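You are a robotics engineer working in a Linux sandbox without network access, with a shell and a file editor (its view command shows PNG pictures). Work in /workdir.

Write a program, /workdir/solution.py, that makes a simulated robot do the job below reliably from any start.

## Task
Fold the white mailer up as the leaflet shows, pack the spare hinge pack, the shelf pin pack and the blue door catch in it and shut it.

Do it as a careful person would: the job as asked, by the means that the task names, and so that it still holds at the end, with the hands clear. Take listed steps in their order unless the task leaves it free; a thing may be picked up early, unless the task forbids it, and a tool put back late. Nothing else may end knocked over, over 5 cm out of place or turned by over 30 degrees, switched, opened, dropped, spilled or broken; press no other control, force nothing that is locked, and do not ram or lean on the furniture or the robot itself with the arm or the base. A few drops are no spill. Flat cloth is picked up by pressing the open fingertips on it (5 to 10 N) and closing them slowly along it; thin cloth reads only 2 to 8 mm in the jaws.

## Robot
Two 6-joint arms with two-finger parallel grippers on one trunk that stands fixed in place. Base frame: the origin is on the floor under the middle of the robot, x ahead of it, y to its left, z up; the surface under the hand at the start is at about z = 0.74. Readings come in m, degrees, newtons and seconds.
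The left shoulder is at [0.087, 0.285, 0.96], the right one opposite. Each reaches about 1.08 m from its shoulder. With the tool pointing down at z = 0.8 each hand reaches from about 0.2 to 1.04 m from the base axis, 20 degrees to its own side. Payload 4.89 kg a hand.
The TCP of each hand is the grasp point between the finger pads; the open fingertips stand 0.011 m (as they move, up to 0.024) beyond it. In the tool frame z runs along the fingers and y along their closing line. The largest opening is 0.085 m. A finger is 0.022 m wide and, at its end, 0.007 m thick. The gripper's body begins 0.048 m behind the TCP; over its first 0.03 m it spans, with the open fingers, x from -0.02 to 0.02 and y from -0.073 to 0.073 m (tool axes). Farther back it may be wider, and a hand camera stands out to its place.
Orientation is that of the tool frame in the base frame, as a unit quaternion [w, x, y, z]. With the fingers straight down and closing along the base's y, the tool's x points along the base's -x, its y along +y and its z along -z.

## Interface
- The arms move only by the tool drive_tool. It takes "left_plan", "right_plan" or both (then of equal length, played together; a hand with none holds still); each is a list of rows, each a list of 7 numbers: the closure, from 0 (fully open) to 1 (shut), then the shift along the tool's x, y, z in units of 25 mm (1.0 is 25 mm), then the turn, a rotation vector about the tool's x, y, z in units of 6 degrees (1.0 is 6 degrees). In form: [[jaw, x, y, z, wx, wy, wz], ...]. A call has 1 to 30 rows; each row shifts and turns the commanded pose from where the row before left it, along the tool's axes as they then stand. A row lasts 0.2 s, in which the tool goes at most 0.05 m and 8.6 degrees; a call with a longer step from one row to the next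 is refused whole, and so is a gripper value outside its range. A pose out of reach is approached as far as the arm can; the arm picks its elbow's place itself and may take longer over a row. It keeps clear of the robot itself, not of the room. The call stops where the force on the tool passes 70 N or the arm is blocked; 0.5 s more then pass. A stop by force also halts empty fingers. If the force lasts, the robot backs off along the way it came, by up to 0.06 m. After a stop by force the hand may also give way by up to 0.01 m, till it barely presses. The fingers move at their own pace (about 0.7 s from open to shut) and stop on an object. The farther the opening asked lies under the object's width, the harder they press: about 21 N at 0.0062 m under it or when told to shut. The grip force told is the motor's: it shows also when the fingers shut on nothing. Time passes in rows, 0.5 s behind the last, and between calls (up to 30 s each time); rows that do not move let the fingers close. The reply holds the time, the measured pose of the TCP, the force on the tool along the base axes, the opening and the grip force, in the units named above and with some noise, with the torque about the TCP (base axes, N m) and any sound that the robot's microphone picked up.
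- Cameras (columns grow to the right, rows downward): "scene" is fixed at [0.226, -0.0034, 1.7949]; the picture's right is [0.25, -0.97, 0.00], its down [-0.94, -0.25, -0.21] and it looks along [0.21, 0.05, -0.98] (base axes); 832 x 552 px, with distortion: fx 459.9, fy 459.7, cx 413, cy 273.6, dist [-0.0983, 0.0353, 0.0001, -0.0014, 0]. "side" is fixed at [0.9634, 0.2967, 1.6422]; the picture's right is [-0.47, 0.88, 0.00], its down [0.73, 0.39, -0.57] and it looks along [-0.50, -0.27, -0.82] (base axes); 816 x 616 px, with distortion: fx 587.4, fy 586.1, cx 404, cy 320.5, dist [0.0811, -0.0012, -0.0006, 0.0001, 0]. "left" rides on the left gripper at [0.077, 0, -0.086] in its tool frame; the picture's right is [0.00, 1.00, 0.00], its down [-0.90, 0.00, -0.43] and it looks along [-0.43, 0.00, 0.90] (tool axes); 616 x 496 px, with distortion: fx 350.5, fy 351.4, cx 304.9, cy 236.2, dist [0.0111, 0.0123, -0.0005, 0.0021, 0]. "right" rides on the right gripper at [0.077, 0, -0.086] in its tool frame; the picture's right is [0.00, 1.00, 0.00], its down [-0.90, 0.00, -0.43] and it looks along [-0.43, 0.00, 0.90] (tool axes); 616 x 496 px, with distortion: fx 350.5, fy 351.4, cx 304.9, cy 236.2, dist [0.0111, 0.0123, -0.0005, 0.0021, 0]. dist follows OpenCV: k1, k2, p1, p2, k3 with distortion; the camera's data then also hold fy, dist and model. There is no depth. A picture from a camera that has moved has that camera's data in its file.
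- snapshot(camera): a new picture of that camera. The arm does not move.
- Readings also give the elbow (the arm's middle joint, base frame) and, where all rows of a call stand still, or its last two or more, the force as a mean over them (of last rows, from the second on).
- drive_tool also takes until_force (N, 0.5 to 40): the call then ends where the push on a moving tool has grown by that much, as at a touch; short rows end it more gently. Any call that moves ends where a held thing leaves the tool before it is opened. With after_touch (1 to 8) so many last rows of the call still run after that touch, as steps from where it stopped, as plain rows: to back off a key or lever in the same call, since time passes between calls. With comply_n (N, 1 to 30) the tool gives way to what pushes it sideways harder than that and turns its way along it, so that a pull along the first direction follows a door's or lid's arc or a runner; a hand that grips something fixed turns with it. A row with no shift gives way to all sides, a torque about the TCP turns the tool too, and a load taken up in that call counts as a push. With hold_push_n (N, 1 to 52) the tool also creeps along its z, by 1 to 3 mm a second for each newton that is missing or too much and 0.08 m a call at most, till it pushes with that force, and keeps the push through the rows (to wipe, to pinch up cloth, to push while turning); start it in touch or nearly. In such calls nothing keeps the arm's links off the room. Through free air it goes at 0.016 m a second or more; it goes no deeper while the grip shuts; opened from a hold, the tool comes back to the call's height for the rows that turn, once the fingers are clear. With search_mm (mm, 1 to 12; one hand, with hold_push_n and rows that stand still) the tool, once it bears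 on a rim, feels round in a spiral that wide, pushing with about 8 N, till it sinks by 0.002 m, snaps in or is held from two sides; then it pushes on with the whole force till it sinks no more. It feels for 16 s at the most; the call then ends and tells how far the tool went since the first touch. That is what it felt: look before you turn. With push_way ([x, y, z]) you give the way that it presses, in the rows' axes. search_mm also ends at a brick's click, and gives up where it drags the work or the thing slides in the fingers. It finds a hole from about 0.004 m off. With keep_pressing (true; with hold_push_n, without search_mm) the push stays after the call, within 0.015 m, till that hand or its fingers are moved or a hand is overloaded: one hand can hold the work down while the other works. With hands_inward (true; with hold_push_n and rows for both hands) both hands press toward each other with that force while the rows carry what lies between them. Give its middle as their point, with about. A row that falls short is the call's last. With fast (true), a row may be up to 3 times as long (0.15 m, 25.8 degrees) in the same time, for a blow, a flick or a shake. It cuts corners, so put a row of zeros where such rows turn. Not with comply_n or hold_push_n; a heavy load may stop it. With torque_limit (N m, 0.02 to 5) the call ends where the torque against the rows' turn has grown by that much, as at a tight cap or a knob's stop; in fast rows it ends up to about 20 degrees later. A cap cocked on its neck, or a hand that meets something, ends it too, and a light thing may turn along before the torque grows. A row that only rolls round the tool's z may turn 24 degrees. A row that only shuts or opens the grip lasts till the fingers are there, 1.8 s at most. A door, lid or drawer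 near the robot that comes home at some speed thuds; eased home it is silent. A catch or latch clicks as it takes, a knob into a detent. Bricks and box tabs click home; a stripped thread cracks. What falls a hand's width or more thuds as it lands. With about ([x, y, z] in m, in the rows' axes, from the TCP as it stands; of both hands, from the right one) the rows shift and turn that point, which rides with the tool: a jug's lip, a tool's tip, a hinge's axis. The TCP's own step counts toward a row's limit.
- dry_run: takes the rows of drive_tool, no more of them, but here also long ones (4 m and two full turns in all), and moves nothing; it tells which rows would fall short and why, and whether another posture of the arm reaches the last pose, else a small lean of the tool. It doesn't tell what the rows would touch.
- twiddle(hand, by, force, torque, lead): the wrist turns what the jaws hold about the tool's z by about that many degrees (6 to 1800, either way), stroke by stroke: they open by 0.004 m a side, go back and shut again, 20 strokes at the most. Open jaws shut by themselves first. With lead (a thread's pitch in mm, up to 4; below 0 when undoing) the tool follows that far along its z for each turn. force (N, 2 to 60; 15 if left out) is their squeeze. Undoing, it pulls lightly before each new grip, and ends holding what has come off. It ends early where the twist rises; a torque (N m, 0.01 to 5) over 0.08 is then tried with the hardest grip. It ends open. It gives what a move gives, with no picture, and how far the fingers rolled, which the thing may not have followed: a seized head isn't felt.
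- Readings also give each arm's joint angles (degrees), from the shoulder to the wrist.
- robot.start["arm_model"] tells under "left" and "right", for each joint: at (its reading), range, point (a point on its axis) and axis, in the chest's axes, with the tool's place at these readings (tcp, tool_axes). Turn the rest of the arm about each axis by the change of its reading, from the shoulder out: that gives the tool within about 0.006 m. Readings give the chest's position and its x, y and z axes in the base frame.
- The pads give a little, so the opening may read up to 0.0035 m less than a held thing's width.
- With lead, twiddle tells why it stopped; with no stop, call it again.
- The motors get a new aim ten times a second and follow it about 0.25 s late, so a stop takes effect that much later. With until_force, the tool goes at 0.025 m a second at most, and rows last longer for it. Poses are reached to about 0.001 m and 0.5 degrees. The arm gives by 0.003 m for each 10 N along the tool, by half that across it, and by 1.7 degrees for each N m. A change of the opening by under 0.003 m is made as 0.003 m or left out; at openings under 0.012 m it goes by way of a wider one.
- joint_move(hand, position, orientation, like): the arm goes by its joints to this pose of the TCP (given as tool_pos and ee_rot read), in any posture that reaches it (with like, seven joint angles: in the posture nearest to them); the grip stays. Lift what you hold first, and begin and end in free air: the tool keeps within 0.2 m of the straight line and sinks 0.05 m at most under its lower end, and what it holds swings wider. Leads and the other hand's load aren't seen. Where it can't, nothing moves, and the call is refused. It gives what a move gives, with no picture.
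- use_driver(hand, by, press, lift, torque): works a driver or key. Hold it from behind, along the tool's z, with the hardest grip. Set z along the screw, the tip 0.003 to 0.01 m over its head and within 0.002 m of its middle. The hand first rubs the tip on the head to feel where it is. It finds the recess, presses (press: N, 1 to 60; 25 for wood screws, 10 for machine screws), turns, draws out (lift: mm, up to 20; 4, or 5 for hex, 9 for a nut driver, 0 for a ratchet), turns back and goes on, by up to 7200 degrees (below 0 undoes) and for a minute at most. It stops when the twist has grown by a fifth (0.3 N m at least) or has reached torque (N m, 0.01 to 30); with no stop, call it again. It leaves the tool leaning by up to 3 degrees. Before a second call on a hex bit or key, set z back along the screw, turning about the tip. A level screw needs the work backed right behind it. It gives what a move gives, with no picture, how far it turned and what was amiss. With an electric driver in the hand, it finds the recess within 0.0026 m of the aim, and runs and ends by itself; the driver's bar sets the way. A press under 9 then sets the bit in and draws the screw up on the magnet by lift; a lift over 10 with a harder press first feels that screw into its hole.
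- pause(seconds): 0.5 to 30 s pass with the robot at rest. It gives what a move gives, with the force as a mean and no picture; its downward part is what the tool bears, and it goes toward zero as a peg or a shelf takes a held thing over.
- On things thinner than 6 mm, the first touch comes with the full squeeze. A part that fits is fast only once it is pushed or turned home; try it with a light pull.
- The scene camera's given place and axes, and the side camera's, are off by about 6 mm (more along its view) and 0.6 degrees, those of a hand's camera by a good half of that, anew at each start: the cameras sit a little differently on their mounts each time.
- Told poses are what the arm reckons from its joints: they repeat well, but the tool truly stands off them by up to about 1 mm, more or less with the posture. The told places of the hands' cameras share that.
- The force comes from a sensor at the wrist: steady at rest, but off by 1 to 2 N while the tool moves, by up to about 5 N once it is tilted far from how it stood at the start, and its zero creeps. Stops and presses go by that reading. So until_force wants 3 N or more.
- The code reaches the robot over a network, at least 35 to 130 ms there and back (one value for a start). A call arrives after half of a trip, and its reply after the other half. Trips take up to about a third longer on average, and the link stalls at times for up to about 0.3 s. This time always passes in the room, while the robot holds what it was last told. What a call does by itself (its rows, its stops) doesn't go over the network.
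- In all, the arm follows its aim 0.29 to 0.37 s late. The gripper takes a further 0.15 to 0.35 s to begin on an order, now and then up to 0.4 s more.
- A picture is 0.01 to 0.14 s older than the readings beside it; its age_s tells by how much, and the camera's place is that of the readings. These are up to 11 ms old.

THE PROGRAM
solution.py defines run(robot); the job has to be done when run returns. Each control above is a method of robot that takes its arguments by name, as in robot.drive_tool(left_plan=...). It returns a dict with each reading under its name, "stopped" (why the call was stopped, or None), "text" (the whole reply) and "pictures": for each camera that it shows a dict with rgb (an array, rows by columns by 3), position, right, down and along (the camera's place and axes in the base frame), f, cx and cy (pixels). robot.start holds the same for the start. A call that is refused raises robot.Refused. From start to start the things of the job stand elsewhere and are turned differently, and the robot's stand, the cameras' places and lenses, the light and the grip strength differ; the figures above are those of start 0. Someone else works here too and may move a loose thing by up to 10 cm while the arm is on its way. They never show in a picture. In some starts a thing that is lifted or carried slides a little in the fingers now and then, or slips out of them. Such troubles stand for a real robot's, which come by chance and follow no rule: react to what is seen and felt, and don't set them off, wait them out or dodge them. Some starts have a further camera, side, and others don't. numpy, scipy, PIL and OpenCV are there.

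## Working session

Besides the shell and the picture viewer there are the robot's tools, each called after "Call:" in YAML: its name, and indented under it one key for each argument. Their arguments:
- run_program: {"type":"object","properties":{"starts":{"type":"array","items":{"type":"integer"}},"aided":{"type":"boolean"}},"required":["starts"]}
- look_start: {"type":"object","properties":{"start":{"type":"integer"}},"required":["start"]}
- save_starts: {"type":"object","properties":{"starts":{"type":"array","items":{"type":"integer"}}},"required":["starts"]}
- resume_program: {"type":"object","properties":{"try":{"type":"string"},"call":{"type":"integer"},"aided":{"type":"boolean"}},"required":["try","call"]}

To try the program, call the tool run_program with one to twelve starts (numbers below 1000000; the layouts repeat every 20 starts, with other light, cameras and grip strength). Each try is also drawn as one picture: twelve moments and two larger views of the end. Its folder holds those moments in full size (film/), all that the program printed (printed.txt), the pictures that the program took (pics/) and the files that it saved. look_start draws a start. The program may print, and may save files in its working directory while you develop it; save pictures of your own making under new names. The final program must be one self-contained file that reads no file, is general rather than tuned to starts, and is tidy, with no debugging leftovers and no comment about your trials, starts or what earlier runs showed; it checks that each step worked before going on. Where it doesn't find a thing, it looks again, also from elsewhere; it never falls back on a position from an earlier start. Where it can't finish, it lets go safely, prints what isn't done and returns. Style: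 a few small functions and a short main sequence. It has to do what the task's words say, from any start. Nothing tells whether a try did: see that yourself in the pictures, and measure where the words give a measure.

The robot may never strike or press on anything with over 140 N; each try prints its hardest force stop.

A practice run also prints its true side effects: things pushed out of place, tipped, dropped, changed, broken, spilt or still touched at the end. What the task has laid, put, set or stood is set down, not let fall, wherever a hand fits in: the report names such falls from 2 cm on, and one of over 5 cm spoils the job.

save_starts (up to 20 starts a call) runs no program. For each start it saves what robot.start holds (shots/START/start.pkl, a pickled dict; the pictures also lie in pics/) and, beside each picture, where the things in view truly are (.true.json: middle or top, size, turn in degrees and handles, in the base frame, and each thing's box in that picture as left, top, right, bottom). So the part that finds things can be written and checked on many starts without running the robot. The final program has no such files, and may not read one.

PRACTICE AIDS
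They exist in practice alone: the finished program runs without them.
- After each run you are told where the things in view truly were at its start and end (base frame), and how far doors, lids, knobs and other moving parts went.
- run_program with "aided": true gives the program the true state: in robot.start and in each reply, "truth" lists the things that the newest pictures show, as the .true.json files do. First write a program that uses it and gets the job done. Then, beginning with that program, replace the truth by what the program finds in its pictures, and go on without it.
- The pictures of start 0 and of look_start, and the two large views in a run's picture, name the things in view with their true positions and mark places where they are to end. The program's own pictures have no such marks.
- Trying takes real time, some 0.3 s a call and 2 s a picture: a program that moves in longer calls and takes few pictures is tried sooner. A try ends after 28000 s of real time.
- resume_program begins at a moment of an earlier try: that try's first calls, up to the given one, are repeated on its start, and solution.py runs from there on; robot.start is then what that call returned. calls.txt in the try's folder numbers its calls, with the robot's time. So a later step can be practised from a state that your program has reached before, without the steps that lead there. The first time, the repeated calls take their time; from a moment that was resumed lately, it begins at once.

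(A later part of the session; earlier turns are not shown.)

```bash
cd /workdir; cat src/f_pack.py; cat src/c_arms.py
```

```text
# ---------------------------------------------------------------- moving the parts and the mailer

Grasp = namedtuple('Grasp', 'hand part lean frame')


def holding(grasp, height, gap=None, frame=None):
    """The hand's pose when the part is this high over its frame; the camera is on the frame's -Y side."""
    part, frame = grasp.part, frame or grasp.frame
    tip = (0, -part.offset, height + 3 + 11 * abs(way(grasp.lean)[1]))
    pose = at(tip, tool(-90, grasp.lean, -90), part.grip)
    return Pose(frame.to_base(pose.place), frame.axes @ pose.axes, gap or part.grip - 7)


def locate(job, name):
    """Where a part lies; looks again from other places if it has not been seen."""
    for overview in OVERVIEWS:
        if not job.places[name]:
            job.stand_back(overview)
            job.views = job.look()
            job.note_parts()
    if not job.places[name]:
        raise Unfinished(f'the {name} is not to be seen')
    return job.places[name]


def choose_grasp(job, name, place):
    """The most upright grasp in reach of the hand on the part's side."""
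    hand, part = SIDE[1 if place.y < job.frame.y else -1], PARTS[name]
    yaw = wrap(place.yaw + part.turn + 180, 180) - 90
    for lean in (10, 0, -15, 25, -30, 38):
        for turn in (0, 180 if yaw < -90 else -180)[:1 + (abs(yaw + 90) > 60)]:
            grasp = Grasp(hand, part, lean, Frame(place.x, place.y, yaw + turn))
            if job.arms.reaches({hand: [holding(grasp, height, OPEN) for height in (200, 70, 0)]}):
                return grasp
    raise Hitch(f'the {name} is out of reach')


def pick_up(job, name):
    arms, place = job.arms, locate(job, name)
    job.places[name] = None
    for _ in range(4):
        grasp = choose_grasp(job, name, place)
        hand, width = grasp.hand, grasp.part.grip
        high = [holding(grasp, 200, OPEN)] * int(arms.aim[hand].place[2] > TABLE + 200)
        arms.move({hand: high + [holding(grasp, 65, OPEN)] * 3})
        expected, place = place, find_part(job.look(hand), name, job.bench)
        if not place:
            raise Hitch(f'the {name} is not where it was')
        if np.hypot(place.x - expected.x, place.y - expected.y) < 12 and abs(wrap(place.yaw - expected.yaw, 180)) < 12:
            break
    grasp = grasp._replace(frame=Frame(place.x, place.y, grasp.frame.yaw + wrap(place.yaw - expected.yaw, 180)))
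    arms.move({hand: [holding(grasp, 26, width + 26)]})
    if arms.move({hand: [holding(grasp, 0, width + 26)]}, 10, until_force=8):
        raise Hitch(f'the fingers landed on something beside the {name}')
    arms.move({hand: [holding(grasp, 0, width + 10)] + [holding(grasp, 0)] * 3})
    if not width - 5 < arms.pose(hand).gap < width + 3:
        arms.move({hand: [holding(grasp, 0, OPEN)] * 3})
        raise Hitch(f'the {name} is not squarely in the fingers')
    return grasp


def set_down(arms, grasp, frame, height, floor=0):
    """Lower the part from this height until it rests and let it go; tells whether it got to the floor."""
    hand, loose = grasp.hand, grasp.part.grip + 7
    arms.move({hand: [holding(grasp, floor - 1, frame=frame)]}, 10, carrying=True, until_force=5)
    rest = arms.pose(hand).place[2] - holding(grasp, floor, frame=frame).place[2]
    if rest > 25:
        arms.move({hand: [holding(grasp, height, frame=frame)]}, carrying=True)
        return False
    arms.move({hand: [arms.aim[hand]._replace(gap=loose)] * 2})
    arms.move({hand: [holding(grasp, 35, loose, frame)]})
    return True


def free_spot(job, grasp, zone):
    """The nearest bare place outside the zone that an upright hand reaches over bare bench."""
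    bench, here, size = job.bench, grasp.frame, grasp.part.size
    x, y = bench.grid[..., 0], bench.grid[..., 1]
    taken = [bench.under_part(name, place, 0) for name, place in job.places.items() if place]
    room, headroom = bench.clearance(np.any([bench.clutter, ~bench.holds(x, y), *taken], 0)), bench.clearance(bench.clutter)
    usable = ((np.sign(here.y - job.frame.y) * (y - job.line) > 150) & (x < bench.back - 70) & (room > size[0] / 2 + 10)
              & (np.linalg.norm(bench.grid[..., :2] - SHOULDERS[grasp.hand], axis=2) > 310))
    cost = np.where(usable, np.hypot(x - here.x, y - here.y) + 6 * np.maximum(0, 85 - room)
                    + 30 * np.maximum(0, np.hypot(*size[:2]) / 2 + 10 - bench.clearance(zone)), np.inf)
    start = np.unravel_index(np.hypot(x - here.x, y - here.y).argmin(), x.shape)
    while np.isfinite(cost.min()):
        best = np.unravel_index(cost.argmin(), cost.shape)
        spot = Frame(x[best], y[best], -90)
        passing = headroom[tuple(np.linspace(start, best, 30).round().astype(int).T)].min()
        poses = [holding(each, height, frame=spot) for each in (grasp, grasp._replace(lean=10)) for height in (30, 0)]
        if passing >= min(45, headroom[start] - 6) and job.arms.reaches({grasp.hand: poses}):
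            return spot
        cost[np.hypot(x - spot.x, y - spot.y) < 25] = np.inf
    return here


def set_aside(job, name, zone, grasp=None):
    grasp = grasp or pick_up(job, name)
    spot = free_spot(job, grasp, zone)
    job.arms.move({grasp.hand: [holding(grasp, 28), holding(grasp, 28, frame=spot)]}, 30, carrying=True)
    if not set_down(job.arms, grasp, spot, 28):
        raise Hitch(f'the {name} does not get down to the bench')
    job.places[name] = Frame(spot.x, spot.y, spot.yaw + 90 - grasp.part.turn)


def pack(job, name):
    """Carry a part low to the mailer, over the side wall in front of the lid's wing, and down to its spot."""
    def over(x, y):
        return Frame(*job.frame.to_base((x, y, 0))[:2], job.frame.yaw)

    grasp = pick_up(job, name)
    if not 0 <= grasp.lean <= 10:
        set_aside(job, name, work_zone(job.bench, [job.frame]), grasp)
        return
    arms, hand, (x, y) = job.arms, grasp.hand, grasp.part.spot
    start, clear = job.frame.to_local(grasp.frame.origin), min(y, grasp.part.offset - 15)
    beside = np.sign(start[0]) * 225
    route = [(grasp.frame, 28), (over(beside, min(start[1], 100)), 28), (over(beside, -62), 28),
             (over(0.8 * beside, -62), 82), (over(x, -62), 82), (over(x, clear), 76)]
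    arms.move({hand: [holding(grasp, height, frame=frame) for frame, height in route]}, 35, carrying=True)
    if arms.move({hand: [holding(grasp, 40, frame=over(x, y))]}, 10, carrying=True, until_force=5) \
            or not set_down(arms, grasp, over(x, y), 40, 3):
        arms.move({hand: [holding(grasp, height, frame=frame) for frame, height in route[::-1]]}, 35, carrying=True)
        set_down(arms, grasp, grasp.frame, 28)
        raise Hitch(f'the {name} does not go in')
    arms.move({hand: [holding(grasp, 90, grasp.part.grip + 7, over(x, grasp.part.offset - 35))]})


def work_places(bench, y):
    """Places with the flat lid clear of the leaflet, with the flat front wall well on the bench, and in easy reach."""
    first = min(max(450, bench.front + 65), bench.back - 368)
    second = min(max(520, bench.front + 190), bench.back - 230)
    return [Frame(x, y, -90) for x in (first, second, min(second, max(570, bench.front + 120)))]


def slide_path(job, goal):
    """Frames from the mailer's to the goal, turning about the blank's middle and keeping off the leaflet."""
    start, middle, path = job.frame, np.array([0, 80, 0]), []
    corners = np.vstack([PANELS[name].outline @ turn[:, :2].T + shift for name, (turn, shift) in fold(job.angles).items()])
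    turn = wrap(goal.yaw - start.yaw)
    for t in np.linspace(0, 1, min(27, 2 + int(start.distance(goal, 200) / 20))):
        yaw = start.yaw + t * turn
        x, y, _ = (1 - t) * start.to_base(middle) + t * goal.to_base(middle) - rot(UP, yaw) @ middle
        excess = Frame(x, y, yaw).to_base(corners)[:, 0].max() - (job.bench.back - 12)
        path.append(Frame(x - max(0, excess) * (t > 0), y, yaw))
    return path


def work_zone(bench, frames):
    """Where the walls of the blank lie in these frames, and the fingers work on them."""
    half = [(185, -145), (250, -76), (275, -35), (275, 30), (250, 76), (185, 145)]
    return bench.footprint(frames, 0, [np.array(half + [(-x, y) for x, y in half[::-1]])])


def needed_room(job, line):
    """The next place for the mailer on this line, the room that the work needs, and the parts that lie in it."""
    raised = sum(job.angles[wall] > 60 for wall in ('back wall', 'front wall'))
    places = work_places(job.bench, line)[raised:]
    zone = work_zone(job.bench, [Frame(x, line, -90) for x in np.linspace(places[0].x, max(p.x for p in places), 4)])
    if not raised:
        zone |= job.bench.footprint(slide_path(job, places[0]), 12)
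    names = [name for name, place in job.places.items() if place and (zone & job.bench.under_part(name, place, 4)).any()]
    return places[0], zone, names


def choose_line(job):
    """Settle on the line across the bench along which the least is in the way."""
    def trouble(line):
        _, zone, names = needed_room(job, line)
        beside = (job.bench.clearance(zone) < 30) & (abs(job.bench.ys - line) > 260)
        return 300 * len(names) + abs(line - 20) + (job.bench.clutter & beside).sum()

    for name in PARTS:
        job.bench.clutter &= ~job.bench.under_part(name, locate(job, name), 24)
    job.line = min(range(-20, 61, 10), key=trouble)


def dragging(spots, stations):
    """Paths of shut fingers over the hands' spots, through frames and heights; they lean to stay in easy reach."""
    def pose(hand, place, height):
        out = place[:2] - SHOULDERS[hand]
        lean = np.interp(np.linalg.norm(out), (200, 380, 720, 880), (32, 0, 0, -28))
        return resting(place, tool(180, lean, np.degrees(np.arctan2(out[1], out[0]))), height)

    return {hand: [pose(hand, frame.to_base(spot), height) for frame, height in stations] for hand, spot in spots.items()}


def plan_stroke(job, goal):
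    """Spots for the hands to press on, and the frames toward the goal through which they can take them.

    Two spots far apart on small flat panels also turn the mailer; one on its base serves where those are out of reach.
    """
    def frames_for(spots):
        for count, frame in enumerate(path):
            places = frame.to_base(list(spots.values()))[:, :2]
            reach = np.linalg.norm(places - [SHOULDERS[hand] for hand in spots], axis=1)
            cramped = (np.diff(places[:, 1]) > -160).any() or abs(reach - 530).max() > 310
            if cramped or places[:, 0].min() < job.bench.front + 20:
                return path[:count]
        return path

    path = slide_path(job, goal)
    middles = [PANELS[name].outline.mean(0) @ turn[:, :2].T + shift for name, (turn, shift) in fold(job.angles).items()
               if name.endswith(('ear', 'wing', 'inner wall', 'flap'))]
    pairs = [dict(zip(HANDS, pair)) for pair in permutations([np.array([x, y, 3]) for x, y, z in middles if z < 12], 2)]
    pairs = sorted((len(frames_for(pair)), np.linalg.norm(pair['left'] - pair['right']), k, pair) for k, pair in enumerate(pairs))
    choices = [pair for _, span, _, pair in pairs[::-1] if span > 240][:6]
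    for share, options in ((1, choices), (0.5, choices), (0.5, [{hand: (0, -42, 3)} for hand in HANDS])):
        for spots in options:
            frames = frames_for(spots)
            frames = frames[:int(share * len(frames) + 0.5)]
            if len(frames) > 1 and job.arms.reaches(dragging(spots, [(frame, 0) for frame in frames])):
                return spots, frames
    return None


def slide_mailer(job, spots, frames):
    """Slide the mailer through the frames under pressed fingertips; slowly, lest they chatter."""
    job.arms.move(dragging(spots, [(frames[0], 255), (frames[0], 30)]))
    job.confirm()
    job.arms.move(dragging(spots, [(frames[0], 12), (frames[0], -5)] + [(frame, -5) for frame in frames + frames[-1:]]), 8)
    job.frame = frames[-1]
    job.arms.move(dragging(spots, [(frames[-1], 20)]), 20)


def make_room(job):
    """Move the parts out of the way and slide the mailer to where the next fold can be made."""
    for _ in range(14):
        goal, zone, names = needed_room(job, job.line)
        if names:
            job.attempt(set_aside, names[0], zone)
            continue
        stroke = job.frame.distance(goal) > 18 and plan_stroke(job, goal)
        if not stroke:
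            return
        job.attempt(slide_mailer, *stroke)


# ---------------------------------------------------------------- arms

Pose = namedtuple('Pose', 'place axes gap')
OPEN = 85


def tool(camera, lean=0, toward=0):
    """Axes of a hand that points down, with its camera to one bearing and its body leaning toward another."""
    x = np.append(way(camera), 0)
    return rot((*way(toward + 90), 0), lean) @ np.column_stack([x, np.cross(x, UP), -UP])


def rolled(degrees, lean):
    """Axes of a hand that closes along X, leans to the front and is then rolled toward +X."""
    return rot((0, 1, 0), degrees) @ tool(-90, lean, -90)


def finger_length(gap):
    """How far the fingertips stand beyond the TCP; they swing on links as they open."""
    return np.sqrt(57.15 ** 2 - (gap / 2 - 5) ** 2) - 32.95


def at(tip, axes, gap=0, edge=(0, 0)):
    """The pose that puts the middle between the fingertips, or a point beside it in tool x and y, here."""
    return Pose(np.asarray(tip, float) - axes @ (*edge, finger_length(gap)), axes, gap)


def resting(spot, axes, height):
    """Shut fingers with their lowest corner this high over the spot."""
    return at(np.add(spot, (height + 11 * abs(axes[2, 0]) + 6.5 * abs(axes[2, 1])) * UP), axes)


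def turn_between(start, end):
    return Rotation.from_matrix(start.axes.T @ end.axes).as_rotvec(degrees=True)


def subdivide(start, goals, step):
    """Rows of poses for the hands through their goals, none longer than the step or than 8 degrees."""
    rows = []
    for goal in goals:
        legs = {hand: (start[hand], end.place - start[hand].place, turn_between(start[hand], end), end.gap)
                for hand, end in goal.items()}
        size = max(max(np.linalg.norm(shift) / step, np.linalg.norm(turn) / 8) for _, shift, turn, _ in legs.values())
        for t in np.linspace(0, 1, max(1, int(size + 0.999)) + 1)[1:]:
            rows.append({hand: Pose(pose.place + t * shift, pose.axes @ rot(turn, t), pose.gap + t * (gap - pose.gap))
                         for hand, (pose, shift, turn, gap) in legs.items()})
        start = goal
    return rows


def encode(start, poses):
    return [[float(np.clip(1 - b.gap / OPEN, 0, 1)), *((b.place - a.place) @ a.axes / 25).tolist(),
             *(turn_between(a, b) / 6).tolist()] for a, b in zip([start] + poses, poses)]


class Arms:
    """Drives the hands through poses in the base frame and keeps track of what they were last told."""

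    def __init__(self, robot):
        self.robot, self.reply, self.pressing = robot, robot.start, set()
        self.aim = {hand: self.pose(hand) for hand in HANDS}

    def pose(self, hand):
        w, x, y, z = self.reply[hand + '_ee_rot']
        return Pose(1000 * np.array(self.reply[hand + '_tool_pos']), Rotation.from_quat([x, y, z, w]).as_matrix(),
                    1000 * self.reply[hand + '_gripper_width'])

    def force(self, hand):
        return np.array(self.reply[hand + '_contact_force'])

    def links(self):
        """Points along the middle of both arms."""
        chains = []
        for hand in HANDS:
            model, pose, joints = self.robot.start['arm_model'][hand], self.pose(hand), []
            turn, shift = np.transpose(self.reply['chest axes']), np.array(self.reply['chest position'])
            changes = np.subtract(self.reply[hand + '_joint angles'], model['at'])
            for point, axis, change in zip(model['point'], model['axis'], changes):
                joints.append(1000 * (turn @ point + shift))
                turn, shift = turn @ rot(axis, change), shift + turn @ (point - rot(axis, change) @ point)
            corners = joints[2:6] + [pose.place - back * pose.axes[:, 2] for back in (270, 40)]
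            chains += [np.linspace(a, b, 16) for a, b in zip(corners, corners[1:])]
        return np.vstack(chains)

    def take_measured(self, hand):
        self.aim[hand] = self.pose(hand)._replace(gap=self.aim[hand].gap)

    def move(self, paths, step=45, carrying=False, **options):
        """Play the hands' paths together. True if a touch that was asked for ended the move."""
        goals = [{hand: path[min(k, len(path) - 1)] for hand, path in paths.items()}
                 for k in range(max(map(len, paths.values())))]
        while goals:
            rows = subdivide(self.aim, goals, step)
            plans = {hand + '_plan': encode(self.aim[hand], [row[hand] for row in rows[:30]]) for hand in paths}
            self.reply = self.robot.drive_tool(**plans, **options)
            stopped = self.reply['stopped'] or ''
            row = re.search(r'row (\d+)', stopped)
            played = int(row.group(1)) if row else min(30, len(rows))
            self.aim.update(rows[played - 1])
            for hand in paths:
                lag = np.linalg.norm(self.pose(hand).place - self.aim[hand].place)
                if stopped or lag > 4 + 0.6 * np.linalg.norm(self.force(hand)):
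                    self.take_measured(hand)
            if 'was asked' in stopped:
                return True
            if stopped and (carrying or 'left the tool' not in stopped):
                raise Hitch(stopped)
            goals = rows[played - bool(stopped):]
        return False

    def press(self, hand, force):
        """Bear down with this force until the hand is lifted."""
        self.pressing.add(hand)
        self.move({hand: [self.aim[hand]] * 2}, hold_push_n=force, keep_pressing=True,
                  push_way=(-UP @ self.aim[hand].axes).tolist())
        self.take_measured(hand)
        if self.force(hand)[2] < 0.5 * force:
            raise Hitch(f'the {hand} hand finds nothing to press on')

    def lift(self, hand):
        """End a press."""
        self.pressing.discard(hand)
        raised = self.aim[hand]._replace(place=self.aim[hand].place + 34 * UP)
        self.move({hand: [raised] * 2})
        self.take_measured(hand)

    def wait(self, seconds):
        self.reply = self.robot.pause(seconds=seconds)

    def reaches(self, paths):
        plans = {hand + '_plan': encode(self.aim[hand], poses) for hand, poses in paths.items()}
        return 'short' not in self.robot.dry_run(**plans)['text']

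    def let_go(self):
        """Release pinched card, and put a held part down where it is."""
        for hand in HANDS:
            pose = self.pose(hand)
            if pose.gap > 1.5 and self.reply[hand + '_grasp_force'] > 5:
                if pose.gap > 30:
                    low = np.append(pose.place[:2], TABLE + 12)
                    self.move({hand: [self.aim[hand]._replace(place=low)]}, 10, until_force=5)
                self.move({hand: [self.aim[hand]._replace(gap=min(OPEN, pose.gap + 14))] * 3})


class Hand:
    """One hand at work in a frame on the table. Poses are written for the right hand; the left mirrors them."""

    def __init__(self, arms, frame, side):
        self.arms, self.frame, self.side, self.name = arms, frame, side, SIDE[side]
        self.axes, self.flip = frame.axes * (side, 1, 1), np.array([1, side, 1])

    def to_base(self, poses):
        return [Pose(self.frame.origin + self.axes @ place, self.axes @ axes * self.flip, gap)
                for place, axes, gap in poses]

    def to_local(self, pose):
        return Pose((pose.place - self.frame.origin) @ self.axes, self.axes.T @ pose.axes * self.flip, pose.gap)

    def aim(self):
        return self.to_local(self.arms.aim[self.name])

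    def tip(self, edge=(0, 0)):
        pose = self.to_local(self.arms.pose(self.name))
        return pose.place + pose.axes @ (*edge, finger_length(pose.gap))

    def gap(self):
        return self.arms.pose(self.name).gap

    def force(self):
        return self.arms.force(self.name) @ self.axes

    def move(self, poses, step=45, **options):
        return self.arms.move({self.name: self.to_base(poses)}, step, **options)


def way_out(pose):
    """Back along the fingers to above the walls, away from the raised lid, then out beside the mailer."""
    above = pose.place - pose.axes[:, 2] * max(0, 140 - pose.place[2]) / max(0.5, -pose.axes[2, 2])
    if pose.place[0] < 150 and pose.place[1] < 60:
        above[1] = min(above[1], -40)
    return [pose._replace(place=above), pose._replace(place=np.r_[max(above[0], 200), above[1:]])]


def way_in(pose):
    return way_out(pose)[::-1] + [pose]
```

```bash
cd /workdir; ls runs | tail -50 | tr '\n' ' '; echo; grep -l "did not click" runs/*/printed.txt | tr '\n' ' '; echo; echo wedged; grep -c "wedged" runs/*/printed.txt | grep -v ":0" | tr '\n' ' '; echo; for f in runs/04[23]*/printed.txt; do echo "== $f"; cut -c1-160 $f; done
```

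```text
035_start0 035_start123 035_start127 035_start16 035_start2 035_start246 035_start254 035_start9 036_start10 036_start13 037_start16 038_start1001 038_start1003 038_start1004 038_start1005 038_start1007 038_start1010 038_start1011 038_start1015 038_start1017 038_start246 038_start254 038_start9 039_start254 040_start254 041_start254 042_start2000 042_start2001 042_start2002 042_start2006 042_start2008 042_start2009 042_start2012 042_start2013 042_start2014 042_start2016 042_start2018 042_start2019 043_start3002 043_start3003 043_start3004 043_start3005 043_start3007 043_start3010 043_start3011 043_start3014 043_start3015 043_start3017 043_start3018 043_start3019 
runs/038_start1003/printed.txt 
wedged
runs/042_start2000/printed.txt:1 runs/042_start2018/printed.txt:2 runs/042_start2019/printed.txt:2 runs/043_start3007/printed.txt:1 
== runs/042_start2000/printed.txt
hitch: the inner wall is wedged between the fingers
The mailer is folded, packed and shut.
== runs/042_start2001/printed.txt
The mailer is folded, packed and shut.
== runs/042_start2002/printed.txt
The mailer is folded, packed and shut.
== runs/042_start2006/printed.txt
hitch: stopped in row 13 (right hand): the held thing left the tool; the commanded pose is now the measured one
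The mailer is folded, packed and shut.
== runs/042_start2008/printed.txt
The mailer is folded, packed and shut.
== runs/042_start2009/printed.txt
The mailer is folded, packed and shut.
== runs/042_start2012/printed.txt
The mailer is folded, packed and shut.
== runs/042_start2013/printed.txt
The mailer is folded, packed and shut.
== runs/042_start2014/printed.txt
Stopped: the fold does not stay. Not done: fold the right wing, pack the spare hinge pack, pack the shelf pin pack, pack the blue door catch, shut the lid.
== runs/042_start2016/printed.txt
The mailer is folded, packed and shut.
== runs/042_start2018/printed.txt
hitch: the spare hinge pack is not squarely in the fingers
hitch: the inner wall is wedged between the fingers
hitch: the inner wall is wedged between the fingers
The mailer is folded, packed and shut.
== runs/042_start2019/printed.txt
hitch: the inner wall is wedged between the fingers
hitch: the inner wall is wedged between the fingers
The mailer is folded, packed and shut.
== runs/043_start3002/printed.txt
A step went wrong: the fingers landed on something beside the spare hinge pack.
A step went wrong: the spare hinge pack does not get down to the bench.
The mailer is folded, packed and shut.
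== runs/043_start3003/printed.txt
A step went wrong: the right hand finds nothing to press on.
The mailer is folded, packed and shut.
== runs/043_start3004/printed.txt
The mailer is folded, packed and shut.
== runs/043_start3005/printed.txt
A step went wrong: the right hand finds nothing to press on.
The mailer is folded, packed and shut.
== runs/043_start3007/printed.txt
A step went wrong: the inner wall is wedged between the fingers.
A step went wrong: the fingers landed on something beside the spare hinge pack.
Stopped: the mailer cannot be made out. Not done: pack the spare hinge pack, pack the shelf pin pack, pack the blue door catch, shut the lid.
== runs/043_start3010/printed.txt
A step went wrong: the right hand finds nothing to press on.
The mailer is folded, packed and shut.
== runs/043_start3011/printed.txt
A step went wrong: stopped in row 6 (right hand): the held thing left the tool; the commanded pose is now the measured one.
A step went wrong: the right hand finds nothing to press on.
The mailer is folded, packed and shut.
== runs/043_start3014/printed.txt
A step went wrong: the spare hinge pack is not squarely in the fingers.
A step went wrong: stopped in row 7 (right hand): the held thing left the tool; the commanded pose is now the measured one.
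A step went wrong: stopped in row 18 (right hand): the held thing left the tool; the commanded pose is now the measured one.
The mailer is folded, packed and shut.
== runs/043_start3015/printed.txt
The mailer is folded, packed and shut.
== runs/043_start3017/printed.txt
A step went wrong: the right hand finds nothing to press on.
The mailer is folded, packed and shut.
== runs/043_start3018/printed.txt
The mailer is folded, packed and shut.
== runs/043_start3019/printed.txt
A step went wrong: the right hand finds nothing to press on.
The mailer is folded, packed and shut.
```

```bash
cd /workdir; cat src/a_geo.py; cat src/b_eyes.py
```

```text
"""Fold the white mailer, pack the three spare parts in it and shut it.

Lengths are in mm, angles in degrees. The mailer's frame lies on the table under the middle
of its base, with X to the right, Y toward the lid and Z up.
"""
import re
from collections import namedtuple
from contextlib import suppress
from itertools import permutations

import cv2
import numpy as np
from scipy.optimize import least_squares
from scipy.spatial.transform import Rotation

TABLE = 740.0
HANDS = ('left', 'right')
SHOULDERS = {'left': (87, 285), 'right': (87, -285)}
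UP = np.array([0.0, 0.0, 1.0])


class Hitch(Exception):
    """A step went wrong; it may be tried again after a new look."""


class Unfinished(Exception):
    """The job cannot be carried on."""


# ---------------------------------------------------------------- geometry

def rot(axis, degrees):
    return Rotation.from_rotvec(np.radians(degrees) * np.asarray(axis, float)).as_matrix()


def way(degrees):
    return np.array([np.cos(np.radians(degrees)), np.sin(np.radians(degrees))])


def wrap(degrees, period=360):
    return (degrees + period / 2) % period - period / 2


class Frame:
    """A place and a heading on the table."""

    def __init__(self, x, y, yaw):
        self.x, self.y, self.yaw = x, y, yaw
        self.origin, self.axes = np.array([x, y, TABLE]), rot(UP, yaw)

    def to_base(self, points):
        return np.asarray(points, float) @ self.axes.T + self.origin

    def to_local(self, points):
        return (np.asarray(points, float) - self.origin) @ self.axes

    def distance(self, other, radius=150):
        """About how far points within the radius move from this frame to the other."""
        return np.linalg.norm(self.origin - other.origin) + radius * abs(np.radians(wrap(self.yaw - other.yaw)))


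# ---------------------------------------------------------------- the mailer and the parts

Panel = namedtuple('Panel', 'parent pivot axis outline')
Part = namedtuple('Part', 'size grip turn offset spot')

PARTS = {
    'spare hinge pack': Part((105, 50, 20), 50, 0, 18, (-34, 2)),
    'shelf pin pack': Part((70, 42, 18), 42, 0, 22, (38, 19)),
    'blue door catch': Part((50, 22, 17), 50, 90, 0, (34, -31)),
}
SIDE = {-1: 'left', 1: 'right'}


def cut_blank():
    """The panels of the flat blank, each hinged on its parent."""
    def rectangle(x0, x1, y0, y1):
        return [(x0, y0), (x1, y0), (x1, y1), (x0, y1)]

    ear = np.array([(0, 2.5), (63, 2.5), (63, 45), (38, 59), (0, 61.7)])
    wing = np.array([(0, 3), (12, 6), (25, 14.5), (40, 31.5), (54.5, 57), (54.5, 105), (0, 123)])
    tuck = [(93, 259.1), (93, 296), (86, 310), (72, 316)]
    panels = {
        'base': (None, (0, 0), (1, 0), rectangle(-108.3, 108.3, -66.5, 66.5)),
        'front wall': ('base', (0, -66.5), (-1, 0), rectangle(-105, 105, -129.4, -66.5)),
        'back wall': ('base', (0, 66.5), (1, 0), rectangle(-105, 105, 66.5, 129.4)),
        'lid': ('back wall', (0, 129.4), (1, 0), rectangle(-98, 98, 129.4, 259.1)),
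        'tuck flap': ('lid', (0, 259.1), (1, 0), tuck + [(-x, y) for x, y in tuck[::-1]]),
    }
    for s, side in SIDE.items():
        for name, parent, x, outline in (
                ('front ear', 'front wall', 105, (ear + (105, 66.5)) * (1, -1)),
                ('back ear', 'back wall', 105, ear + (105, 66.5)),
                ('lid wing', 'lid', 97, wing + (97, 129.4)),
                ('outer wall', 'base', 108.3, rectangle(108.3, 171.3, -68, 68)),
                ('wall top', side + ' outer wall', 171.3, rectangle(171.3, 178, -64, 64)),
                ('inner wall', side + ' wall top', 178, [(178, -64), (240, -61), (240, 61), (178, 64)])):
            panels[f'{side} {name}'] = (parent, (s * x, 0), (0, -s), np.multiply(outline, (s, 1)))
    return {name: Panel(parent, np.array([*pivot, 0.0]), (*axis, 0),
                        cv2.convexHull(np.float32(outline))[:, 0].astype(float))
            for name, (parent, pivot, axis, outline) in panels.items()}


PANELS = cut_blank()


def rim(outline, spacing=6):
    """Points along a counter-clockwise outline, and the directions in which it runs there."""
    points, directions = [], []
    for a, b in zip(outline, np.roll(outline, -1, 0)):
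        length = np.linalg.norm(b - a)
        count = int(length / spacing)
        points += [a + (b - a) * (k + 1) / (count + 1) for k in range(count)]
        directions += [(b - a) / length] * count
    return np.array(points), np.array(directions)


RIMS = {name: rim(panel.outline) for name, panel in PANELS.items()}


def fold(angles):
    """Turn and shift of each panel's middle plane at these hinge angles."""
    placed = {None: (np.eye(3), 1.5 * UP)}
    for name, panel in PANELS.items():
        turn, shift = placed[panel.parent]
        hinge = rot(panel.axis, angles.get(name, 0))
        placed[name] = (turn @ hinge, shift + turn @ (panel.pivot - hinge @ panel.pivot))
    del placed[None]
    return placed


def ray_hits(placed, eye, points):
    """Where rays from the eye first meet the card: 1 at the points themselves, inf for a miss."""
    nearest = np.full(len(points), np.inf)
    for name, (turn, shift) in placed.items():
        start, rays = (eye - shift) @ turn, (points - eye) @ turn
        along = (1.5 * np.sign(start[2]) - start[2]) / (rays[:, 2] + 1e-9)
        spots = start[:2] + along[:, None] * rays[:, :2]
        outline = PANELS[name].outline
        inward = (np.roll(outline, -1, 0) - outline) @ [[0, 1], [-1, 0]]
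        inside = (spots @ inward.T >= (outline * inward).sum(1)).all(1) & (along > 0)
        nearest = np.where(inside, np.minimum(nearest, along), nearest)
    return nearest


# ---------------------------------------------------------------- vision

def sample(image, pixels):
    """The image's values at these pixels; NaN outside it."""
    flat = np.float32(pixels).reshape(-1, 2)
    rows = np.resize(flat, (len(flat) // 1024 + 1, 1024, 2))
    values = cv2.remap(image, rows, None, cv2.INTER_LINEAR, borderValue=(np.nan,) * 4)
    return values.reshape(-1, *image.shape[2:])[:len(flat)].reshape(*pixels.shape[:-1], *image.shape[2:])


class View:
    """One undistorted picture. What the open fingers, the arms or the frame's border hide is NaN."""

    def __init__(self, camera, picture, mount, links):
        self.camera, self.mount = camera, mount
        self.eye = 1000 * np.array(picture['position'])
        self.axes = np.array([picture['right'], picture['down'], picture['along']])
        self.focal = np.array([picture['f'], picture.get('fy', picture['f'])])
        self.centre = np.array([picture['cx'], picture['cy']])
        rgb = np.float32(picture['rgb'])
        lens = np.vstack([np.c_[np.diag(self.focal), self.centre], UP])
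        pixels = cv2.initUndistortRectifyMap(lens, np.array(picture.get('dist', np.zeros(5))), None, lens,
                                             rgb.shape[1::-1], cv2.CV_32FC2)[0]
        self.rgb = sample(rgb, pixels)
        if camera in HANDS:
            v, u = (np.indices(rgb.shape[:2]).T - self.centre[::-1]).T / self.focal[0]
            self.rgb[(v > 0.6) | ((abs(u) > 0.28) & (v > 0.1 + 0.6 * np.maximum(0, abs(u) - 0.5)))] = np.nan
        white = cv2.GaussianBlur(self.rgb[..., 2] - 0.45 * self.rgb[..., 0], (0, 0), 0.8)
        self.white = white / (0.5 * np.nanpercentile(self.rgb.min(2), 97))
        if camera not in HANDS:
            hidden = np.zeros(white.shape, np.uint8)
            for point in links:
                radius = 62 * self.focal[0] / max(100, (point - self.eye) @ self.axes[2])
                cv2.circle(hidden, np.int32(self.project(point)).tolist(), int(radius), 1, -1)
            self.white[hidden > 0] = np.nan

    def project(self, points, mount=None):
        """Pixels of points in the base frame; the mount is the camera's shift and turn off its told place."""
        mount = self.mount if mount is None else mount
        seen = (points - self.eye) @ (rot(mount[3:], 1) @ self.axes).T + mount[:3]
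        return seen[..., :2] / np.maximum(seen[..., 2:], 1) * self.focal + self.centre


Edges = namedtuple('Edges', 'points outward free')


def edges_seen(view, frame, placed, names=PANELS):
    """Visible points on the panels' rims, their outward directions and whether no card lies behind."""
    eye, points, outward = frame.to_local(view.eye), [], []
    for name in names:
        turn, shift = placed[name]
        facing = np.sign((eye - shift) @ turn[:, 2])
        points.append(RIMS[name][0] @ turn[:, :2].T + shift + 1.5 * facing * turn[:, 2])
        outward.append(facing * RIMS[name][1] @ turn[:, :2].T)
    points = np.vstack(points)
    outward = np.cross(np.vstack(outward), eye - points)
    outward /= np.linalg.norm(outward, axis=1, keepdims=True)
    inner, outer = ray_hits(placed, eye, np.vstack([points - 0.7 * outward, points + 4.5 * outward])).reshape(2, -1)
    visible = (inner > 0.985) & (inner < 1.05) & (outer > 1.02)
    return Edges(points[visible], outward[visible], np.isinf(outer[visible]))


def scan_edges(view, frame, edges, steps):
    """The edges' pixels and normals, and the whiteness at these steps outward across them."""
    pixels = view.project(frame.to_base(edges.points))
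    normals = view.project(frame.to_base(edges.points + edges.outward)) - pixels
    normals /= np.linalg.norm(normals, axis=1, keepdims=True) + 1e-9
    return pixels, normals, sample(view.white, pixels[:, None] + steps[:, None] * normals[:, None])


def match_edges(view, frame, angles, reach):
    """Low points on the mailer's silhouette, with the pixels and normals of the edges found near them."""
    edges, steps = edges_seen(view, frame, fold(angles)), np.arange(-reach - 2.5, reach + 2.6, 0.5)
    pixels, normals, profile = scan_edges(view, frame, edges, steps)
    usable = edges.free & (edges.points[:, 2] < 75) & np.isfinite(profile[:, len(steps) // 2])
    drop = np.nan_to_num(profile[:, :-6] - profile[:, 6:], nan=-1)
    rows, best = np.arange(len(drop)), drop[:, 2:-2].argmax(1) + 2
    before, peak, after = (drop[rows, best + k] for k in (-2, 0, 2))
    found = usable & (peak > 0.15) & (peak >= np.maximum(before, after)) & (np.minimum(before, after) > -1)
    offset = steps[best + 3] + 0.5 * (before - after) / np.minimum(before + after - 2 * peak, -1e-6)
    return edges.points[found], (pixels + offset[:, None] * normals)[found], normals[found], usable.sum()


def evidence(views, frame, angles, names=PANELS, slack=2):
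    """Counts the panels' edge points that show within the slack, less those that should and do not."""
    placed, total = fold(angles), 0
    for view in views:
        edges = edges_seen(view, frame, placed, names)
        profile = scan_edges(view, frame, edges, np.linspace(-slack - 1.5, slack + 1.5, 9))[2]
        contrast = np.where(edges.free, profile[:, :3].max(1) - profile[:, 4:].min(1), 2 * np.ptp(profile, axis=1))
        total += np.nansum(np.clip(contrast / 0.3, 0, 1) * (profile[:, :3].max(1) > 0.25) - 0.5)
    return total


def fit_hinges(views, frame, angles, hinges):
    """Turn these hinges in turn, from the base outward, to where their panels show best."""
    angles = dict(angles)
    for hinge in (name for name in PANELS if name in hinges):
        carried, guess = [hinge], angles[hinge]
        for name, panel in PANELS.items():
            carried += [name] * (panel.parent in carried)
        for trials, slack in ((np.arange(-60, 130, 4), 4), (np.arange(-4, 4.1), 1)):
            trials = trials + (angles[hinge] if slack == 1 else guess % 4)
            angles[hinge] = max(trials, key=lambda angle: evidence(
                views, frame, {**angles, hinge: angle}, carried, slack) - 0.03 * abs(angle - guess))
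    return angles


def search_mailer(views, frame, angles, span, turn_span, step):
    """The best of a grid of frames: white just inside the silhouette and not just outside."""
    shifts = np.stack(np.meshgrid(*[np.arange(-span, span + 1, step)] * 2, 0), -1).reshape(-1, 1, 3)
    yaws = frame.yaw + np.arange(-turn_span, turn_span + 0.1, step / 2.5)
    score = np.zeros((len(yaws), len(shifts)))
    for view in views:
        edges = edges_seen(view, frame, fold(angles))
        points, outward = edges.points[edges.free][::3], edges.outward[edges.free][::3]
        white = np.clip(cv2.GaussianBlur(view.white, (0, 0), 1.3), 0.1, 0.7)
        for k, yaw in enumerate(yaws):
            inner, outer = (sample(white, view.project(Frame(frame.x, frame.y, yaw).to_base(points + d * outward) + shifts))
                            for d in (-0.8 * step, 0.8 * step))
            score[k] += np.nansum(inner - outer, 1)
    k, n = np.unravel_index(score.argmax(), score.shape)
    return Frame(frame.x + shifts[n, 0, 0], frame.y + shifts[n, 0, 1], yaws[k])


def fit_mailer(views, frame, angles, calibrate=False):
    """Refine the frame on the silhouette; gives it and the share of the silhouette that agrees.

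    With calibrate, the cameras' mounts are refined along with it.
    """
    cameras = sorted({view.camera for view in views}) if calibrate else []
    spread = [np.repeat((2.5, 0.25) if camera in HANDS else (6, 0.6), 3) for camera in cameras]
    spread = np.concatenate([(50, 50, 20), np.full(3 * len(views), 0.6 if calibrate else 1.0), *spread])
    first = np.r_[frame.x, frame.y, frame.yaw, np.zeros(len(spread) - 3)]

    def mount_of(view, values):
        if not calibrate:
            return view.mount
        return values[3 + 3 * len(views):].reshape(-1, 6)[cameras.index(view.camera)]

    def misses(values):
        frame, sway = Frame(*values[:3]), values[3:].reshape(-1, 3)
        return np.concatenate([
            ((view.project(frame.to_base(points) + sway[k], mount_of(view, values)) - pixels) * normals).sum(1)
            for k, (view, (points, pixels, normals, _)) in enumerate(zip(views, matches))])

    values = first
    for reach in (20, 10, 5, 3):
        matches = [match_edges(view, Frame(*values[:3]), angles, reach) for view in views]
        for _ in range(3):
            weights = 1 / np.hypot(1, misses(values) / (0.2 * reach + 0.3))
            values = least_squares(lambda v: np.r_[weights * misses(v) / 1.5, (v - first) / spread], values,
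                                   x_scale=spread, max_nfev=3).x
        for view in views:
            view.mount[:] = mount_of(view, values)
    agreeing = (abs(misses(values)) < 1.5).sum() / max(60, sum(match[3] for match in matches))
    return Frame(*values[:3]), agreeing


def colour_mask(view, name):
    red, green, blue = np.nan_to_num(cv2.GaussianBlur(view.rgb, (0, 0), 0.7)).transpose(2, 0, 1) + 4
    if name == 'spare hinge pack':
        return (green > 1.15 * red) & (green > 1.08 * blue)
    if name == 'shelf pin pack':
        return (red > 1.6 * green) & (red * blue > 1.3 * green * green)
    return (blue > 1.5 * red) & (blue > 1.33 * green)


Sighting = namedtuple('Sighting', 'frame weight')


def sight_part(view, name):
    """Blobs of the part's colour, each with the frame in which a rounded block of its size covers it best."""
    size = np.array(PARTS[name].size)
    corners = (np.indices((2, 2, 2)).reshape(3, -1).T - 0.5) * (size - 6) + size[2] / 2 * UP
    directions = way(np.arange(0, 360, 7.5))
    mask = cv2.morphologyEx(np.uint8(colour_mask(view, name)), cv2.MORPH_CLOSE, np.ones((5, 5)))
    for contour in cv2.findContours(mask, cv2.RETR_EXTERNAL, cv2.CHAIN_APPROX_SIMPLE)[0]:
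        hull = cv2.convexHull(contour)
        ray = np.append((hull[:, 0].mean(0) - view.centre) / view.focal, 1) @ view.axes
        depth = (TABLE + size[2] / 2 - view.eye[2]) / min(ray[2], -0.1)
        scale = depth / view.focal[0]
        if not 0.3 < cv2.contourArea(hull) * scale ** 2 / (size[0] * size[1]) < 3.5:
            continue
        extent = (hull[:, 0] @ directions).max(0)

        def misses(values):
            model = (view.project(Frame(*values[:3]).to_base(corners)) @ directions).max(0)
            return np.append(scale * (model - extent) + values[3], 2.5 * (values[3] - 3 + 0.8 * scale))

        fits = [least_squares(misses, [*(view.eye + depth * ray)[:2], yaw, 2], max_nfev=15) for yaw in (0, 60, 120)]
        best = min(fits, key=lambda fit: fit.cost)
        misfit = np.sqrt(np.mean(best.fun ** 2))
        if misfit < 0.12 * size[1] + 0.5:
            yield Sighting(Frame(*best.x[:3]), 1 / (misfit ** 2 + (0.7 * scale) ** 2))


def find_part(views, name, bench):
    """The place on the bench on which most of the views agree, or None."""
    sightings = [s for view in views for s in sight_part(view, name) if bench.holds(s.frame.x, s.frame.y, -15)]

    def support(sighting):
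        near = [s for s in sightings if sighting.frame.distance(s.frame, 0) < 20]
        return len(near) + sighting.weight

    return max(sightings, key=support).frame if sightings else None


def lies_in_mailer(views, name, frame):
    """Whether the part shows over the mailer's base."""
    spots = frame.to_base(np.mgrid[-98:99:4, -62:63:4, 18:19].reshape(3, -1).T)
    shown = sum(np.nansum(sample(np.float32(colour_mask(view, name)), view.project(spots))) for view in views)
    return 16 * shown > 0.25 * np.prod(PARTS[name].size[:2])


class Bench:
    """The work top around the flat blank: its front and right edges, and where it is bare."""
    CELL = 4

    def __init__(self, views, mailer):
        middle = mailer.to_base((0, 90, 0))
        self.xs, self.ys = (c + np.arange(-span, span, self.CELL) for c, span in zip(middle, (440, 760)))
        self.grid = np.stack(np.meshgrid(self.xs, self.ys, TABLE, indexing='ij'), -1)[:, :, 0]
        maps = [np.log(sample(cv2.GaussianBlur(view.rgb, (0, 0), 1), view.project(self.grid)) + 8) for view in views]
        blank = self.footprint([mailer], 12)
        maps = np.where(blank[..., None], np.nan, maps)
        near = (abs(self.xs - middle[0]) < 150)[:, None] & (abs(self.ys - middle[1]) < 330)
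        wood = np.array([self.like(colours, near) for colours in maps])
        cluttered = cv2.morphologyEx(np.uint8(~wood.any(0) & ~blank), cv2.MORPH_OPEN, np.ones((4, 4))) > 0
        beside = abs(self.ys - middle[1]) < 400
        self.front = self.edge(maps[:, :, beside], wood[:, :, beside], self.xs, middle[0] - 110)
        depth = (self.xs > self.front + 20) & (self.xs < self.front + 450)
        self.right = self.edge(maps[:, depth].swapaxes(1, 2), wood[:, depth].swapaxes(1, 2), self.ys, middle[1] - 300)
        blocked = cluttered[:, abs(self.ys - middle[1]) < 260].mean(1) > 0.35
        self.back = self.xs[(blocked & (self.xs > middle[0] + 120)) | (self.xs == self.xs[-1])][0]
        self.front = max(self.front, self.back - 525)
        bare = np.any([self.plain(colours, like, blank) for colours, like in zip(maps, wood)], 0)
        self.clutter = cv2.morphologyEx(np.uint8(~bare), cv2.MORPH_OPEN, np.ones((5, 5))) > 0

    @staticmethod
    def like(colours, reference):
        """Cells of about the colour that prevails among the reference cells."""
        known = colours[reference & np.isfinite(colours[..., 0])]
        if len(known) < 300:
            return np.zeros(reference.shape, bool)
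        change = colours - np.median(known, 0)
        shade = change.mean(2)
        return (abs(change - shade[..., None]).max(2) < 0.085) & (shade > -0.5) & (shade < 0.3)

    @staticmethod
    def plain(colours, wood, blank):
        """Wide patches of even wood; thin marks do not count against it, the edges of wooden things do."""
        shade = cv2.medianBlur(np.nan_to_num(colours.mean(2)), 5)
        even = cv2.morphologyEx(shade, cv2.MORPH_GRADIENT, np.ones((3, 3))) < 0.14
        even = (even & (cv2.medianBlur(np.uint8(wood), 5) > 0)) | (cv2.dilate(np.uint8(blank), np.ones((7, 7))) > 0)
        return cv2.morphologyEx(np.uint8(even), cv2.MORPH_OPEN, np.ones((13, 13)))

    @staticmethod
    def edge(maps, wood, places, limit):
        """The place below the limit where the wood most clearly begins along a row of the maps."""
        change = np.where(wood[:, 4:, :, None], maps[:, 4:] - maps[:, :-4], np.nan)
        shade = change.mean(3, keepdims=True)
        steps = np.clip(np.concatenate([shade, 3 * (change - shade)], 3), -0.12, 0.12)
        strength = np.convolve(np.linalg.norm(np.nansum(steps, 2), axis=2).sum(0), (1, 2, 3, 2, 1), 'same')
        return places[2:-2][np.argmax(strength * (places[2:-2] < limit))]

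    def holds(self, x, y, margin=0):
        return (x > self.front + margin) & (x < self.back + 150) & (y > self.right + margin) & (y < self.ys[-1])

    def footprint(self, frames, margin, outlines=None):
        """The cells within the margin of the flat blank, or of these outlines, in any of the frames."""
        cover = np.zeros(self.grid.shape[:2], np.uint8)
        for frame in frames:
            for outline in outlines or [panel.outline for panel in PANELS.values()]:
                corners = (frame.to_base(np.c_[outline, np.zeros(len(outline))]) - self.grid[0, 0]) / self.CELL
                cv2.fillConvexPoly(cover, np.int32(corners[:, 1::-1].round()), 1)
        return self.clearance(cover > 0) <= margin

    def under_part(self, name, place, margin):
        corners = np.multiply(((-1, -1), (1, -1), (1, 1), (-1, 1)), PARTS[name].size[:2]) / 2
        return self.footprint([place], margin, [corners])

    def clearance(self, cells):
        """Each cell's distance from the nearest of these."""
        return cv2.distanceTransform(np.uint8(~cells), cv2.DIST_L2, 5) * self.CELL
```

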